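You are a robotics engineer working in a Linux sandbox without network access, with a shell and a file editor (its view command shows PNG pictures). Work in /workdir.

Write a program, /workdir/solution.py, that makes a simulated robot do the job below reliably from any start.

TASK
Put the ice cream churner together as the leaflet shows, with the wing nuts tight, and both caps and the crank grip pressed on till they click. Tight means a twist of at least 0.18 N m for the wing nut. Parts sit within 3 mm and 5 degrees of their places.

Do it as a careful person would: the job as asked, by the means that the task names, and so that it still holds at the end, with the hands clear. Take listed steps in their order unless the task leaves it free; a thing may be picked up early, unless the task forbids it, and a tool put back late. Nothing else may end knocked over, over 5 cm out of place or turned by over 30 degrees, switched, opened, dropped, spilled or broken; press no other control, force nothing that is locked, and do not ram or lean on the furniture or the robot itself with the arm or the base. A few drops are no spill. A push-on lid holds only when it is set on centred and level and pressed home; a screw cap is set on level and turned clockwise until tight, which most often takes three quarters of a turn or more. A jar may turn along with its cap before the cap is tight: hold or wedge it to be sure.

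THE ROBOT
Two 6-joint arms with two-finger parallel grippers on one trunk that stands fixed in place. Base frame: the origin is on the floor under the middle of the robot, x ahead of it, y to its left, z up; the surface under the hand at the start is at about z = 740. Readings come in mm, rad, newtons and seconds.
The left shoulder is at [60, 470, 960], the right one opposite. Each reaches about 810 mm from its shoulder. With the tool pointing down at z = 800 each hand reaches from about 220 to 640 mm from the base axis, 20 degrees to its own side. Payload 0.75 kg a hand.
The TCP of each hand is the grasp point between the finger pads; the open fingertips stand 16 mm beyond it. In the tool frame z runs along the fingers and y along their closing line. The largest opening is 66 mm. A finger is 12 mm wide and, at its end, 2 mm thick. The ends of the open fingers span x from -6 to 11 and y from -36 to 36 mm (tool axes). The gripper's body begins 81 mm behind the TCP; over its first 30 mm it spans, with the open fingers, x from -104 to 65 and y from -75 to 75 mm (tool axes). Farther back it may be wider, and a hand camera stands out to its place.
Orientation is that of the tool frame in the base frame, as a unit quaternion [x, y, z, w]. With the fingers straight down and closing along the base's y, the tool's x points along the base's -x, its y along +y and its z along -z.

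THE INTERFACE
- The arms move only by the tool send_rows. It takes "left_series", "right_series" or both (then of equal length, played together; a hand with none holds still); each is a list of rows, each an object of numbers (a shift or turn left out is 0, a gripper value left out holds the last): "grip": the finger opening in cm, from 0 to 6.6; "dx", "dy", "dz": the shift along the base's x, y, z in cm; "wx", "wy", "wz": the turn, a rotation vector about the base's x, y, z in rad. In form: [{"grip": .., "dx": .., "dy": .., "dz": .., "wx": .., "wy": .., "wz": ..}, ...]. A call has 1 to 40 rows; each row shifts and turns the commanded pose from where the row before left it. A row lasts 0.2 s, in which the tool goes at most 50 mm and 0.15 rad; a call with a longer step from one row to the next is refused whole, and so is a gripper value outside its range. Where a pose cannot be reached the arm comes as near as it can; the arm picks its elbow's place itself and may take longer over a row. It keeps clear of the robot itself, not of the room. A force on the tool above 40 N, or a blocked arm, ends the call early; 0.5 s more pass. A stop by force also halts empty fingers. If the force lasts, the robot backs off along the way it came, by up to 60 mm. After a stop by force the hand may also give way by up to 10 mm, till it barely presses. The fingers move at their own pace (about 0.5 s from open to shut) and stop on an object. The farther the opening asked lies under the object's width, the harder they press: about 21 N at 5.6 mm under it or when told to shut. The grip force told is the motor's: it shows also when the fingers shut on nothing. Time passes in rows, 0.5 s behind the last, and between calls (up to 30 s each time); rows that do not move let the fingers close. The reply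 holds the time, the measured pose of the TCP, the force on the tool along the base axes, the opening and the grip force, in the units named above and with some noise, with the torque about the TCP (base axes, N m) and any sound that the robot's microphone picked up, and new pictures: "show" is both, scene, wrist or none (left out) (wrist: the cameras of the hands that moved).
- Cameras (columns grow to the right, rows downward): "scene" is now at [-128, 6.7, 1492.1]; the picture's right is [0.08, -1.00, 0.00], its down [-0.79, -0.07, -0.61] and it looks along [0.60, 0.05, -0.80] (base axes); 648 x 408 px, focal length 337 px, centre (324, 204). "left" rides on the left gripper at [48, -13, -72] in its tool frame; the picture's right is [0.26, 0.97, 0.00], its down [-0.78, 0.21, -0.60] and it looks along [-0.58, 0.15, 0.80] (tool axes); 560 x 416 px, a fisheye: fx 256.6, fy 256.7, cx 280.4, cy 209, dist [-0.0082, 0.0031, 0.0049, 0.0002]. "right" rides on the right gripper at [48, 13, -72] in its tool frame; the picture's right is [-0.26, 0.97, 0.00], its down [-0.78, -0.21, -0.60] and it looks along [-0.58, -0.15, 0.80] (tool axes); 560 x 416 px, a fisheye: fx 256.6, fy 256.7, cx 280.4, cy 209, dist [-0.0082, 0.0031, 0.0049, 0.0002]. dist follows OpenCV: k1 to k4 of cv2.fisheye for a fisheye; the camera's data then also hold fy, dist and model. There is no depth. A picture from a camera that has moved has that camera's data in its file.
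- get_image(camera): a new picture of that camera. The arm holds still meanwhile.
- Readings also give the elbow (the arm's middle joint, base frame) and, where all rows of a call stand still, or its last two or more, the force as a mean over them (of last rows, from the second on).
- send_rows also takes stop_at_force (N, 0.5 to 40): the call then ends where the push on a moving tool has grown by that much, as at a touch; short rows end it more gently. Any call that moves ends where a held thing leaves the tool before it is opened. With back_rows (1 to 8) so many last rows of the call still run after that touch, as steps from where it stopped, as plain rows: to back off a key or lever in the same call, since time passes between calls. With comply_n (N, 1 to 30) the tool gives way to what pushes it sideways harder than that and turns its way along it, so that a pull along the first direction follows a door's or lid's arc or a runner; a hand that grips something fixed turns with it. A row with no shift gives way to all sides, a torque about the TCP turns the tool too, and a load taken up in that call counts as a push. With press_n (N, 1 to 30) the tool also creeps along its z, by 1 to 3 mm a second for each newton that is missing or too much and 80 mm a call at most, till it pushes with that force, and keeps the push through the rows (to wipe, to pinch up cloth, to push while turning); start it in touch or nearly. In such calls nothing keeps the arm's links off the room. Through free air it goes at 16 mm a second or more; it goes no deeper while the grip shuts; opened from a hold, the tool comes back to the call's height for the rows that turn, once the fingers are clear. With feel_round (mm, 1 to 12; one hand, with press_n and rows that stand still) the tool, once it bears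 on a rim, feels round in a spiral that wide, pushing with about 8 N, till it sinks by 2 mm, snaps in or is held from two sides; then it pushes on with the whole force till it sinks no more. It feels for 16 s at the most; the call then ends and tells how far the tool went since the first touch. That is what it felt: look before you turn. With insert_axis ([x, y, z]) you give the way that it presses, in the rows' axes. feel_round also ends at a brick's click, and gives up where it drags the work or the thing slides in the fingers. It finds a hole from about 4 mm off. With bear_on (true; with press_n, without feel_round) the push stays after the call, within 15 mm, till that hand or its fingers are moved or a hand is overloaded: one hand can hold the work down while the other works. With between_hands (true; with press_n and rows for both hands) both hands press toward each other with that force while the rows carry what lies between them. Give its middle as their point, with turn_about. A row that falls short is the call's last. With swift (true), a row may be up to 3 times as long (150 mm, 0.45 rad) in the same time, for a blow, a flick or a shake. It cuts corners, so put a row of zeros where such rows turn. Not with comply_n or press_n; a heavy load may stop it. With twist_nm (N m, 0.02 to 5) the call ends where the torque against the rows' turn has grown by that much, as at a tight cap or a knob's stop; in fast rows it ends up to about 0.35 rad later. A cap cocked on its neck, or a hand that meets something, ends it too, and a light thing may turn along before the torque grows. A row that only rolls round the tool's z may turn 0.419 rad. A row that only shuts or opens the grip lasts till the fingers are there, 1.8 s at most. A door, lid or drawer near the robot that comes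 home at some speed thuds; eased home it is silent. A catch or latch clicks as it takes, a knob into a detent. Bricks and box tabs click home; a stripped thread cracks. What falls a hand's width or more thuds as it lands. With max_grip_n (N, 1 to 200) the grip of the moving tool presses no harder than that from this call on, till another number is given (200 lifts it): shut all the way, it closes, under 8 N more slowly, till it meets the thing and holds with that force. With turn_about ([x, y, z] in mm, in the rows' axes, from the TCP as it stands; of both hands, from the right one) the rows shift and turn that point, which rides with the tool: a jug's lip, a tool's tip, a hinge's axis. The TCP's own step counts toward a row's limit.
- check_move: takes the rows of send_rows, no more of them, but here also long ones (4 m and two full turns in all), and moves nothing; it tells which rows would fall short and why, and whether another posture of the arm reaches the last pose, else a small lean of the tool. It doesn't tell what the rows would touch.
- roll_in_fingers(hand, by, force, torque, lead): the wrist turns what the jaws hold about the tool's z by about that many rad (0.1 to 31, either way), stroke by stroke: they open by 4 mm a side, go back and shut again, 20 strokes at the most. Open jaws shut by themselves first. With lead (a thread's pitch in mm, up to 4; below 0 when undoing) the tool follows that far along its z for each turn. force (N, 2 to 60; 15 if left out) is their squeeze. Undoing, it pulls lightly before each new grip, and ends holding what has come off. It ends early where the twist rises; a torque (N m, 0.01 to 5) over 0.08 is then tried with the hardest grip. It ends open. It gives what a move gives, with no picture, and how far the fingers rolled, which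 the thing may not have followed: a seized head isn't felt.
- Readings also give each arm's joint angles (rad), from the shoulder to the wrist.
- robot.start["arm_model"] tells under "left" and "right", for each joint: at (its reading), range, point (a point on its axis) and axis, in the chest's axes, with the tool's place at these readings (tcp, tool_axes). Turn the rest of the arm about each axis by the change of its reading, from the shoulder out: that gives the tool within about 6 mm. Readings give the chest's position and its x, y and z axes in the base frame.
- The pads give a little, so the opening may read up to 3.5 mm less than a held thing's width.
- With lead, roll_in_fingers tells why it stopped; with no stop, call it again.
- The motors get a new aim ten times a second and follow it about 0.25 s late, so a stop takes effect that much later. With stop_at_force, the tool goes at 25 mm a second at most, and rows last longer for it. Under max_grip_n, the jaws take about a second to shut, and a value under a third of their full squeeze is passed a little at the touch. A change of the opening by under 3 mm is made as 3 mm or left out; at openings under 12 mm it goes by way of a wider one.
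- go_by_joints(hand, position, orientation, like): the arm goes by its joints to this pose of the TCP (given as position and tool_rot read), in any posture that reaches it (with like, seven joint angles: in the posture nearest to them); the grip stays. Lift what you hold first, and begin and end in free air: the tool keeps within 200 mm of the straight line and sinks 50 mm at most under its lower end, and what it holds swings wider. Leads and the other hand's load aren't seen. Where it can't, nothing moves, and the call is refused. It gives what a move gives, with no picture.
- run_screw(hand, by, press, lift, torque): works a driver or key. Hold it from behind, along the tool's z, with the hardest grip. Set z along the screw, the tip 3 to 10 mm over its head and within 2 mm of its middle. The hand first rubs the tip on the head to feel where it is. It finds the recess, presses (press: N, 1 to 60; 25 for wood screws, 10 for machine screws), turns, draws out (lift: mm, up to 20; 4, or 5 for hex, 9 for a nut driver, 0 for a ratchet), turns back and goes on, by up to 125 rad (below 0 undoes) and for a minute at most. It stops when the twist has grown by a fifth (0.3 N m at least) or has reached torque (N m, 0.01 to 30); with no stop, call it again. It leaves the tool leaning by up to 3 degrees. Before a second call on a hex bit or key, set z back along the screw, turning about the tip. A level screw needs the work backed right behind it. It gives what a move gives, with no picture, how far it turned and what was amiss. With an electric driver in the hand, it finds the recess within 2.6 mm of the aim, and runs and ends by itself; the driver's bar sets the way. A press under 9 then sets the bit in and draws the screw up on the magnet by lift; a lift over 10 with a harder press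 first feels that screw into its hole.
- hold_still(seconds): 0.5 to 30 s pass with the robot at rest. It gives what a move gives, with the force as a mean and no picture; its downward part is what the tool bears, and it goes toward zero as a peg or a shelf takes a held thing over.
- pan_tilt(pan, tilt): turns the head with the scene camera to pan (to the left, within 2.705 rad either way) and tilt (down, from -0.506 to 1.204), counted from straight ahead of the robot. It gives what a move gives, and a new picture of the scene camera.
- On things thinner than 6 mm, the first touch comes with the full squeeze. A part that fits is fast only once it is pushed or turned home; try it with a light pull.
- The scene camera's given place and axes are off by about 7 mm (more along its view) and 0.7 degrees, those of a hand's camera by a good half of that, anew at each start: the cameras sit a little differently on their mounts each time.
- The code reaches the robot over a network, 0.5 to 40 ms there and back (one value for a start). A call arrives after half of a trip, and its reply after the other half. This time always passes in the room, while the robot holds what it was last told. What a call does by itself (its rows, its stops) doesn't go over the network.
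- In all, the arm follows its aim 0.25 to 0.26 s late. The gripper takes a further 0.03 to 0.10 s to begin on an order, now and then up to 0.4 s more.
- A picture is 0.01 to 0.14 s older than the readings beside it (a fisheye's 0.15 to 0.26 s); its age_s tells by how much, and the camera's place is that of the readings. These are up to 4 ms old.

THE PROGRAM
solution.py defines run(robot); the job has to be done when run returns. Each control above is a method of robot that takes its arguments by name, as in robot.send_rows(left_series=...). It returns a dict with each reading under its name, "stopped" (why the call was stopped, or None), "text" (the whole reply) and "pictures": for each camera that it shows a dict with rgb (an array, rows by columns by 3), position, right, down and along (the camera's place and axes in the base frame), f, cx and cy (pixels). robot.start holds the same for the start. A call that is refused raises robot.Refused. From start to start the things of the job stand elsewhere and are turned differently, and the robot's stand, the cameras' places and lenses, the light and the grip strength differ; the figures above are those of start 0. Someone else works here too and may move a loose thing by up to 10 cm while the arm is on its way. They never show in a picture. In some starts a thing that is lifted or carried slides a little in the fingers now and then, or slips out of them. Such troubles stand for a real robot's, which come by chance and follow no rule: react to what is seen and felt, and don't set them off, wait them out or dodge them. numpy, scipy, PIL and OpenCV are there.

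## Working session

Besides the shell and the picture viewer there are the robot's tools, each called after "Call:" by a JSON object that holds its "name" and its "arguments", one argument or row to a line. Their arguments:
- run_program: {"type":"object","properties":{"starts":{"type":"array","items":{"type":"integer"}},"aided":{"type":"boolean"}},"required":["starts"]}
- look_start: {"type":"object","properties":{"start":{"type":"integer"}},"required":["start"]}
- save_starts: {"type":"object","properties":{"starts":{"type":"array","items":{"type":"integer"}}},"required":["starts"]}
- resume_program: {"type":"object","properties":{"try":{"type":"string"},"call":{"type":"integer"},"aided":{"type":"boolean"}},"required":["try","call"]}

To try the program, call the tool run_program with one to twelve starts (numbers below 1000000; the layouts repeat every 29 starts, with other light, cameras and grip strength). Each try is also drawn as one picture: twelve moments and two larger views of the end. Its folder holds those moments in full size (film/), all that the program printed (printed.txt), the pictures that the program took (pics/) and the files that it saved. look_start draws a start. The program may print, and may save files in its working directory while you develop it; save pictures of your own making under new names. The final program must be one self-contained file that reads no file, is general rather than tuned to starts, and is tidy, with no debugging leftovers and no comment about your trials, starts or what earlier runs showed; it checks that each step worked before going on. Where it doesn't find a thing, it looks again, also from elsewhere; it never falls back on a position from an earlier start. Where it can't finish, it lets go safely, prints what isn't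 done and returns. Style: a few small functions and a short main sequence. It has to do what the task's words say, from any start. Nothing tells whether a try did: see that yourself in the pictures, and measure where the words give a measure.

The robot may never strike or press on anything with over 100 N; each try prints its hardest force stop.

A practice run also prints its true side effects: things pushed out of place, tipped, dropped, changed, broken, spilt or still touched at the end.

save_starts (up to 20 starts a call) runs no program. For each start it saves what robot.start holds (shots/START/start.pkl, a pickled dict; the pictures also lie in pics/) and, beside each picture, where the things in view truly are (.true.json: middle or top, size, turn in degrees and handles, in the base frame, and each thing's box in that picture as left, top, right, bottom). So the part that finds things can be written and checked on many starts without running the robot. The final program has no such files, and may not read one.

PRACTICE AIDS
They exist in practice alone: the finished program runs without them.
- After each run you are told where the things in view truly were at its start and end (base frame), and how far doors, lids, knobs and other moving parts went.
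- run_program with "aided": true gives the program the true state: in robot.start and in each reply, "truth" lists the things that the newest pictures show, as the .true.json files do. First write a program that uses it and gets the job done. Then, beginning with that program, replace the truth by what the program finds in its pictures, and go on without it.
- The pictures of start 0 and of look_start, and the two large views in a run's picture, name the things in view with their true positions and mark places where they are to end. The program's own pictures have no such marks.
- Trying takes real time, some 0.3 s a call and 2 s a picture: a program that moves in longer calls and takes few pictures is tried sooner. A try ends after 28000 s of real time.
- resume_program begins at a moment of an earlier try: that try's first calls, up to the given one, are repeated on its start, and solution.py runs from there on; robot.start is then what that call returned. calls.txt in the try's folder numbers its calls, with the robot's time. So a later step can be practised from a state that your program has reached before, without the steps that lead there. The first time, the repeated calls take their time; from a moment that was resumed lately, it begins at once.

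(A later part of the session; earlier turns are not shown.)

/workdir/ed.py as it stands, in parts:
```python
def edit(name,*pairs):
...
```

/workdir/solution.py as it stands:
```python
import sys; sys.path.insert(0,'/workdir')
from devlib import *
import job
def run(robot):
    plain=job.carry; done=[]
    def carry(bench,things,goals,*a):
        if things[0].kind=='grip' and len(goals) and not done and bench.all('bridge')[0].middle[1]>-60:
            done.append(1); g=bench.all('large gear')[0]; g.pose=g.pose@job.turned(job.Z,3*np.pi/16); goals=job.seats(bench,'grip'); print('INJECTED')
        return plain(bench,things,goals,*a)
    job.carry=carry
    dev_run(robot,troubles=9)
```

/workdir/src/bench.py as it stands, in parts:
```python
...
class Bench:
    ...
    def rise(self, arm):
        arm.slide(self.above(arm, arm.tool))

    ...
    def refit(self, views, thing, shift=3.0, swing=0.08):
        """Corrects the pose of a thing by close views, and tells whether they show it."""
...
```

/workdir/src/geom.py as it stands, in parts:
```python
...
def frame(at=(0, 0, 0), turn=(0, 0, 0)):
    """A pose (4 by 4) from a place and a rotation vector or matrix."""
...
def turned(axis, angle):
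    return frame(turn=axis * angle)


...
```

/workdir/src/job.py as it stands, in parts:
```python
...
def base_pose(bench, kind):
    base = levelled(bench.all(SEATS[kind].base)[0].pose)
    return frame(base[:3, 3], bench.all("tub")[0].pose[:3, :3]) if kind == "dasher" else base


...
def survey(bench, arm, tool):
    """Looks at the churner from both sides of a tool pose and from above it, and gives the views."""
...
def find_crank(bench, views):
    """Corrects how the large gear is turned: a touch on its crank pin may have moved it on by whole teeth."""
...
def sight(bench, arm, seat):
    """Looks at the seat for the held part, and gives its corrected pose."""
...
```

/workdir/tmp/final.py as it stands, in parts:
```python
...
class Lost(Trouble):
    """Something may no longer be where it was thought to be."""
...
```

```bash
cd /workdir; python3 - <<'E'
from ed import edit
edit('job',
("gear.votes = 25.0 *","gear.votes = 6.0 *"),
('''    local = inv(base_pose(bench, kind)) @ seat
    if not bench.refit(survey(bench, arm, seat @ arm.hold), bench.all(SEATS[kind].base)[0], 1.5, 0.02):
        raise Lost(f"the {SEATS[kind].base} is not where it was")
    return base_pose(bench, kind) @ local
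''','''    local, views = inv(base_pose(bench, kind)) @ seat, survey(bench, arm, seat @ arm.hold)
    if kind == "grip":
        find_crank(bench, views)
    if not bench.refit(views, bench.all(SEATS[kind].base)[0], 1.5, 0.02):
        raise Lost(f"the {SEATS[kind].base} is not where it was")
    met = base_pose(bench, kind) @ local
    return frame(met[:3, 3], seat[:3, :3]) if kind == "grip" else met
'''),
('''        met = seat @ turned(Z, turn * fitting.twist)
''','''        if i and arm.held.kind == "grip":
            bench.rise(arm)
            seat = sight(bench, arm, seat)
        met = seat @ turned(Z, turn * fitting.twist)
'''))
E
cat src/plan.py
```

```text
from things import *
from arm import *


# ---------------------------------------------------------------- room to move

def skin(x0, x1, y0, y1, z0, z1):
    axes = [np.linspace(a, b, int((b - a) / 17) + 2) for a, b in ((x0, x1), (y0, y1), (z0, z1))]
    points = np.stack(np.meshgrid(*axes), -1).reshape(-1, 3)
    return points[((points == (x0, y0, z0)) | (points == (x1, y1, z1))).any(1)]


BODY = np.r_[skin(-28, 28, -76, 76, -125, -78), skin(-108, -45, -28, 28, -150, -85),
             skin(30, 66, -30, 30, -110, -70), skin(-40, 40, -40, 40, -280, -150)]
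DECK = (180, 850)  # how far ahead and how high up the hands keep off the robot's own deck
FINGER = np.r_[Shape(Hull(WEDGE), spacing=5).points, WEDGE, KNUCKLE]


def finger_points(opening):
    finger = FINGER + Y * np.reshape(opening, (-1, 1, 1)) / 2
    return np.concatenate([finger, finger * (1, -1, 1)], 1)


def carried(poses, points):
    return np.float32(points) @ np.float32(poses[..., :3, :3]).swapaxes(-1, -2) + np.float32(poses[..., None, :3, 3])


def raised(poses, height):
    return frame(Z * height) @ poses


class Relief:
    """How high things stand all over the table."""

    CELL = 1.5

    def __init__(self, table, things):
        leaflet = cv2.dilate(np.minimum(np.cumsum(table.leaflet, 0) * CELL * 1.8, 265), np.ones((3, 3)))
        fixed = np.where(GROUND[..., 0] < DECK[0], DECK[1], TABLE + leaflet)
        self.heights = cv2.resize(np.float32(fixed), None, fx=CELL / self.CELL, fy=CELL / self.CELL)
        for thing in things:
            points = apply(thing.pose, np.r_[thing.shape.points, thing.shape.filling])
            np.maximum.at(self.heights.ravel(), self.cells(points), np.float32(points[:, 2]))
        self.widened = {}

    def cells(self, points):
        rows, columns = (np.clip((points[..., i] - GROUND[0, 0, i]) / self.CELL + 0.5, 0, size - 1).astype(np.int32)
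                         for i, size in enumerate(self.heights.shape))
        return rows * self.heights.shape[1] + columns

    def room(self, points, margin):
        """How far the lowest of the points is above everything within the margin around it."""
        if margin not in self.widened:
            disc = cv2.getStructuringElement(cv2.MORPH_ELLIPSE, (round(margin / self.CELL) * 2 + 1,) * 2)
            self.widened[margin] = cv2.dilate(self.heights, disc)
        return (points[..., 2] - self.widened[margin].take(self.cells(points))).min(-1)

    def crowding(self, tools, openings, roomy=5):
        """The cost of having the hand at these poses: infinite where it would touch something."""
        body, fingers = carried(tools, BODY), carried(tools, finger_points(openings))
        fits = (self.room(body, 10) > 3) & (self.room(fingers, 1.5) > -0.5)
        return np.where(fits, 0.4 * (self.room(body, 20) < 10) + 0.6 * (self.room(fingers, roomy) < -0.5), np.inf)


def strain(arm, tools, rise):
    """The cost of the postures for these tool poses: infinite if the arm cannot also rise from there."""
    spare = np.minimum(leeway(arm.angles(tools)), leeway(arm.angles(raised(tools, rise))))
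    tilt = np.arccos(np.clip(-tools[..., 2, 2], -1, 1))
    return np.where((spare > 0.04) & (tilt < 1.25), tilt ** 2 + 0.08 / np.maximum(spare, 0.04), np.inf)


# ---------------------------------------------------------------- grasps

AROUND = np.radians(np.arange(0, 360, 10))
RISES = {"tub": 90, "pack": 120, "can": 135, "dasher": 140, "lid": 90}


Pinch = namedtuple("Pinch", "frame width cost askew", defaults=(0.0, (0, 0, 0)))


def pinches(kind):
    """Where a thing may be pinched (y is the closing line), and how far askew the fingers may come at it."""
    def across(point, bearing):
        return frame(point, Z * (bearing - np.pi / 2))

    def around(height, width):
        return [Pinch(across(Z * height, bearing), width) for bearing in AROUND[:18]]

    def wall(radius, height, width):
        return [Pinch(across((*polar(radius, bearing), height), bearing), width) for bearing in AROUND]

    def end_to_end(height, length):
        return [Pinch(frame((0, 2 * up, height), X * up * np.pi / 2), length, 3, (lean, 0, askew))
                for up in (1, -1) for lean in (0, -0.12, 0.12) for askew in (0, -0.25, 0.25)]

    slants = np.arange(-2, 3) * 0.3
    return {
        "tub": wall(74, 70, 9) + [Pinch(across((x, 0, 77), np.pi / 2), 22, 1) for x in (92, -92)],
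        "can": wall(41.5, 103, 2), "dasher": around(130, 10), "lid": around(19, 25.4),
        "pack": [Pinch(across((*polar(56.5, along), 86 - 8 * abs(lean)), along), 21, 4 * abs(along), (lean, 0, askew))
                 for along in (0, -0.25, 0.25) for lean in slants for askew in slants],
        "bridge": [Pinch(across(point, bearing), width, cost, (0, 0, askew)) for askew in (0, -0.25, 0.25)
                   for point, bearing, width, cost in (((0, -27, 7), 0, 30, 0), ((25, 0, 7), np.pi / 2, 34, 1),
                                                       ((-25, 0, 7), np.pi / 2, 34, 1))],
        "large gear": around(15, 21), "small gear": around(15, 19), "grip": around(26, 19) + end_to_end(22.5, 45),
        "black cap": around(9.5, 17.6), "white cap": around(9.5, 15),
        "nut": [Pinch(across(Z * 15, 0), 34), Pinch(across(Z * 7.5, np.pi / 2), 14), *end_to_end(5.6, 11.2)]}[kind]


class Grasps:
    """All the ways to hold a kind of thing: the tool's pose in its frame, before and after the fingers square it."""

    def __init__(self, kind):
        self.kind = kind
        tilts = np.radians(np.arange(-180, 180, 5 if kind in ("nut", "bridge") else 10))
        turns = [turned(Y, tilt) @ flip @ frame(-PINCH) for flip in quarters(2) for tilt in tilts]
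        rows = [(p.frame @ frame(turn=p.askew) @ turn, p.frame @ turn, p.width, p.cost, norm(p.askew))
                for p in pinches(kind) for turn in turns]
        self.poses, self.squared, self.widths, costs, askew = map(np.array, zip(*rows))
        self.costs, self.openings = costs + 7 * askew, np.minimum(self.widths + 12 + 30 * askew, OPEN)
        self.askew, by_the_hub = askew, (self.squared[:, 2, 2] < -0.999) & (self.widths < 15)
        if kind == "nut":  # the wings' tips lie so low that only nearly upright fingers are sure to catch them
            self.costs += 6 * (1.69 - np.arccos(-self.squared[:, 2, 2].clip(-1, 1))) ** 2 * (self.widths > 30)
        self.final = np.where(by_the_hub | (kind != "nut"), 0, np.inf)

    def own_costs(self, table, pose, holds):
        """What each grasp costs with only the thing itself and the table top in the way."""
        pose = frame((400, 0, pose[2, 3]), pose[:3, :3])
        tools, costs = pose @ holds, np.full(len(holds), np.inf)
        down = (tools[:, 2, 2] < -0.3) & (abs((pose @ self.squared)[:, 2, 1]) < 0.4)
        costs[down] = Relief(table, [Thing(self.kind, pose)]).crowding(tools[down], self.openings[down], 3)
        return costs + self.costs

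    def efforts(self, arms, poses, holds, own, relief=None):
        """The cost of each grasp by each arm, for the thing at each of the poses."""
        tools = poses[:, None] @ holds[np.isfinite(own)]
        costs = np.full((len(poses), len(arms), len(own)), np.inf)
        costs[..., np.isfinite(own)] = np.stack([strain(a, tools, RISES.get(self.kind, 70)) for a in arms], 1)
        costs += own
        for chunk in np.array_split(np.argwhere(np.isfinite(costs)), 1 + costs.size // 6000) if relief else ():
            pose, _, grasp = chunk.T
            costs[tuple(chunk.T)] += relief.crowding(poses[pose] @ holds[grasp], self.openings[grasp])
        return costs


grasps_for = cache(Grasps)


# ---------------------------------------------------------------- routes

REGRASP = 4.0
Route = namedtuple("Route", "cost arm grasp places costs")


def free_spots(table, thing, others, stance, count=350):
    """Poses on the table, in the given stance, where there is room for the thing, with their costs."""
    free = np.uint8(table.vacant).copy()
    for other in others:
        outline = cv2.convexHull(np.float32(apply(other.pose, other.shape.points)[:, 1::-1] - GROUND[0, 0, ::-1]))
        cv2.fillConvexPoly(free, np.int32(outline / CELL), 0)
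    space = cv2.distanceTransform(free, cv2.DIST_L2, 5) * CELL
    tries = np.random.default_rng(0).uniform((250, -1, 0), (660, 1, 2 * np.pi), (3000, 3))
    tries[:, 1] *= 200 + 380 * tries[:, 1] ** 4
    middle = frame(apply(stance, thing.shape.middle) * (-1, -1, 0)) @ stance
    spots = np.array([upright(*spot, 0) @ middle for spot in tries])
    room = on_plan(space, carried(spots, thing.shape.filling[:80])).min(1)
    spots, room = spots[room > 22][:count], room[room > 22][:count]
    return spots, np.maximum(55 - room, 0) / 20


def pick_costs(arms, table, thing, relief):
    """What it costs each arm to pick a thing up by each grasp."""
    thing.square_up()
    grasps = grasps_for(thing.kind)
    own = grasps.own_costs(table, thing.pose, grasps.poses)
    return grasps.efforts(arms, thing.pose[None], grasps.poses, own, relief)[0]


def route(arms, table, thing, others, goals, reserved=()):
    """The best way to take a thing toward one of its goals, setting it down on the way if need be."""
    grasps, relief = grasps_for(thing.kind), Relief(table, others)
    picks, standing = pick_costs(arms, table, thing, relief), grasps.own_costs(table, upright(0, 0), grasps.squared)
    puts = grasps.efforts(arms, goals, grasps.squared, standing + grasps.final, relief).min(0, initial=np.inf)
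    relief, places, costs = Relief(table, [*others, *reserved]), [goals], [np.zeros(len(goals))]
    totals, stances = picks + puts, [upright(0, 0)]
    if lean_of(thing.pose) > 0.7:
        stances += [upright(0, 0, z=TABLE + 7.4 * np.sin(abs(lean))) @ turned(X, lean)
                    for lean in (-0.33, 0.33, -0.48, 0.48) if thing.kind == "nut"]
        stances += [thing.pose if lean_of(thing.pose) < 2.4 else upright(0, 0, z=TABLE + thing.radius) @ LYING]
    puts = np.minimum(puts, 6 * REGRASP)
    for stance in stances:
        spots, fees = free_spots(table, thing, [*others, *reserved], stance)
        fees += REGRASP + 3 * min(lean_of(stance), 1)
        onward = 6 * REGRASP
        if totals.min() > picks.min() + fees.min(initial=np.inf):
            own = grasps.own_costs(table, stance, grasps.squared)
            own[(picks.min(0) > picks.min() + 5) & (grasps.costs > 1.5)] = np.inf
            there = grasps.efforts(arms, spots, grasps.squared, own, relief)
            for _ in range(2):
                onward = (there + puts).min((1, 2))
                detours = (there + (fees + onward)[:, None, None]).min(0)
                puts = np.minimum(puts, detours)
            totals = np.minimum(totals, picks + detours)
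        places.append(spots)
        costs.append(fees + onward)
    arm, grasp = np.unravel_index(totals.argmin(), totals.shape)
    costs[0] += grasps.final[grasp]
    return Route(totals.min(), arms[arm], grasp, np.concatenate(places), np.concatenate(costs))


def best_place(arm, thing, hold, opening, relief, way):
    """The index of the place on a route that suits the way the thing is now held, or None."""
    tools = way.places @ hold
    costs = way.costs + strain(arm, tools, RISES.get(thing.kind, 70))
    costs[np.isfinite(costs)] += relief.crowding(tools[np.isfinite(costs)], opening)
    return costs.argmin() if np.isfinite(costs.min()) else None


def best_peek(arms, thing, end, relief):
    """The cost, the arm and the tool pose for having a hand's camera face one end of a thing from close by."""
    turns = np.array([tool_pose(0 * Z, *angles) for angles in product(AROUND[::3], (0, 0.3, 0.6), AROUND[::2])])
    options = []
    for arm in arms:
        tools, cameras = turns.copy(), turns @ arm.mount
        rays = cameras[:, :3, 2]
        tools[:, :3, 3] = thing.middle - 190 * rays - cameras[:, :3, 3]
        hidden = relief.room(thing.middle - rays[:, None] * np.arange(20, 150, 6)[:, None], 5) < 0
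        facing = -end * rays @ thing.pose[:3, 2]
        costs = strain(arm, tools, 30) + relief.crowding(tools, OPEN) + 8 * (1 - facing)
        costs[hidden | (facing < 0.45) | (tools[:, 2, 3] < TABLE + 45)] = np.inf
        options.append((costs.min(), arm, tools[costs.argmin()]))
    return min(options, key=lambda option: option[0])


def distance_to(starts, ends, points):
    """How near each stretch on the table comes to the points."""
    along, offsets = (ends - starts)[:, None], points[:, :2] - starts[:, None]
    shares = np.clip((offsets * along).sum(2) / np.maximum((along * along).sum(2), 1), 0, 1)
    return np.linalg.norm(offsets - shares[..., None] * along, axis=2).min(1)


def churner_at(site):
    """The room that the churner takes up there, whichever way round its bridge goes."""
    return [Thing("tub", site)] + [Thing("bridge", raised(site, POST_TOP) @ turn) for turn in quarters(2)]


def work_site(arms, table, tub, others, inertia=3):
    """Where the tub should stand for both arms to work on it, and the things that are in its way there."""
    here = np.r_[tub.pose[:2, 3], yaw_of(tub.pose)]
    sites = lattice((280, -150, here[2] - 1.5), (480, 200, here[2] - 1), 10).reshape(-1, 3)
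    sites = np.r_[[here], np.concatenate([sites + Z * turn for turn in np.arange(0, 3.1, 0.15)])]
    shoulders = np.array([shoulder(side)[:2] for side in SIDES])[:, None]
    studs = np.array([np.linalg.norm(sites[:, :2] + polar(post, sites[:, 2]) - shoulders, axis=2)
                      for post in (POST, -POST)])
    middle = np.linalg.norm(sites[:, :2] - shoulders, axis=2)
    costs = (np.maximum(studs.min(1).max(0) - 510, 0) / 15) ** 2 + (np.maximum(middle - 520, 0) ** 2).sum(0) / 45 ** 2
    nut_side = int(sum(t.middle[1] for t in others if t.kind == "nut") < 0)
    costs += np.clip(studs[:, nut_side].max(0) - 515, 0, 25) / 2
    costs += 100 * (on_plan(cv2.distanceTransform(table.open, cv2.DIST_L2, 5), sites[None])[0] * CELL < 85)
    costs[1:] += inertia + np.linalg.norm(sites[1:] - here, axis=1) / 150 + abs(sites[1:, 2] - here[2])
    starts = np.broadcast_to(here[:2], (len(sites), 2))
    blocks = np.array([distance_to(starts, sites[:, :2], apply(t.pose, t.shape.filling[:40])) < 112 for t in others])
    blocks[:, 0] = False

    def effort(thing, around):
        return pick_costs(arms, table, thing, Relief(table, around)).min()

    fees = [100 if t.kind in ("rest", "bridge") else 2.5 + 8 * (effort(t, [tub]) > 3) for t in others]
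    checked = set()
    while (best := (costs + fees @ blocks).argmin()) not in checked:
        checked.add(best)
        site, alike = upright(*sites[best]), np.linalg.norm((sites - sites[best]) * (1, 1, 60), axis=1) < 16
        for i, thing in enumerate(others):
            if thing.kind != "rest" and norm(thing.middle[:2] - site[:2, 3]) < 200 and not blocks[i, best]:
                blocks[i, alike] |= effort(thing, churner_at(site)) > max(effort(thing, []) + 1.5, 3)
    return upright(*sites[best]), [t for t, block in zip(others, blocks[:, best]) if block]


# ---------------------------------------------------------------- a pack that has fallen over

STAGES = np.linspace(0, 1, 8)
CORNERS = np.array([(6.8, 0, 14.7), (-1.3, 0, 14.5)])  # where the fingertips' two corners pinch


def raisings(pack):
    """The ways to raise a lying pack by the stub on its top: its poses and the tool's, stage by stage, and fees."""
    along, up = pack.pose[:3, 2], np.pi * (pack.pose[2, 0] > 0)
    hinge, poses = np.cross(along, Z), []
    for ahead, aside, stage in product((-70, 0, 70), (0, -45, 45), STAGES):
        pose = turned(hinge, stage * np.pi / 2) @ pack.pose
        shift = apply(pack.pose, STUB) + (ahead * along + aside * hinge) * stage - apply(pose, STUB)
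        poses.append(frame((*shift[:2], TABLE - apply(pose, pack.shape.points)[:, 2].min())) @ pose)
    styles = np.array(list(product((0, -0.35, 0.35), (0, 0.3, 0.7), (0, 1))))
    holds = [[frame(STUB, Z * (up + sway)) @ turned(Y, np.pi - 1.1 + pivot * stage) @ turned(Z, np.pi * flip)
              @ frame(-CORNERS[int(flip)]) for stage in STAGES] for sway, pivot, flip in styles]
    poses = np.reshape(poses, (-1, len(STAGES), 4, 4))
    return poses, poses[:, None] @ np.array(holds), styles ** 2 @ (4, 4, 0)


def draggings(pack):
    """The ways to drag a lying pack by two fingertips pressed on it: its poses and the tool's, stage by stage."""
    middle = np.r_[pack.middle[:2], TABLE + 26]
    styles = product(AROUND[::3], (0, 0.35, 0.7, 1), (0, 1))
    tools = np.array([tool_pose(middle - level(polar(25 * (tilt > 0.8), heading), 0), heading, tilt, np.pi * flip)
                      @ frame(-CORNERS[flip]) for heading, tilt, flip in styles])
    shifts = level(np.r_[[(0, 0)], circle(45, 8), circle(100, 8)], 0)
    moves = np.array([[frame(middle + shift * stage, Z * turn * stage) @ frame(-middle) for stage in STAGES]
                      for shift in shifts for turn in (0, 0.5, -0.5, 1, -1)])[1:]
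    return moves @ pack.pose, moves[:, None] @ tools[:, None]


def path_costs(arms, table, pack, poses, paths, relief, opening):
    """What it costs each arm to take a pack through each row of poses, with the tool on each of its paths."""
    points = carried(poses, pack.shape.points[::9])
    touching, near = ((relief.room(points[..., None, :], margin) < -5).mean(-1) for margin in (3, 18))
    clear = (np.diff(touching) <= 0).all(1) & (on_plan(table.vacant, points[:, -1]).min(1) > 0.5)
    sweeps = np.linalg.norm(points[:, -1] - points[:, 0], axis=2).mean(1) / 250 + (near > 0).mean(1)
    costs = np.stack([strain(arm, paths, 40).mean(-1) + np.where(clear, sweeps, np.inf)[:, None] for arm in arms], -1)
    costs[np.stack([abs(np.diff(arm.angles(paths)[..., 5])).max(-1) > 1 for arm in arms], -1)] = np.inf
    ways = np.argwhere(np.isfinite(costs).any(-1))
    for chunk in np.array_split(ways, 1 + len(ways) // 300):
        crowding = relief.crowding(paths[tuple(chunk.T)].reshape(-1, 4, 4), opening)
        costs[tuple(chunk.T)] += crowding.reshape(len(chunk), len(STAGES)).mean(1)[:, None]
    return costs


def cheapest(arms, costs):
    """The least of the costs, the arm for it and the index of the way."""
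    *way, arm = np.unravel_index(costs.argmin(), costs.shape)
    return costs.min(), arms[arm], tuple(way)


def best_raising(arms, table, pack, relief):
    poses, paths, fees = raisings(pack)
    return cheapest(arms, path_costs(arms, table, pack, poses, paths, relief, 24) + fees[:, None])


def best_dragging(arms, table, pack, relief):
    """The best drag toward where a lying pack is easily raised; its cost counts the raising in."""
    def onward(pose):
        reach = min((apply(pose, STUB)[:2] - shoulder(arm.side)[:2] for arm in arms), key=norm)
        hope = 7 + abs(norm(reach) - 400) / 40 - unit(reach) @ pose[:2, 2]
        return min(best_raising(arms, table, Thing("pack", pose), relief)[0], hope)

    poses, paths = draggings(pack)
    costs = path_costs(arms, table, pack, poses, paths, relief, 56)
    for row in np.flatnonzero(np.isfinite(costs).any((1, 2))):
        costs[row] += onward(poses[row, -1])
    return cheapest(arms, costs)
```

```bash
cd /workdir; cat tmp/dev_stub.py; cp tmp/dev_stub.py solution.py; python3 build.py tmp/final.py
```

```text
import sys; sys.path.insert(0,'/workdir')
from devlib import *
def run(robot): dev_run(robot,troubles=12)
twice: set() unused: []
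long: [] dev: [] 2212 lines
```

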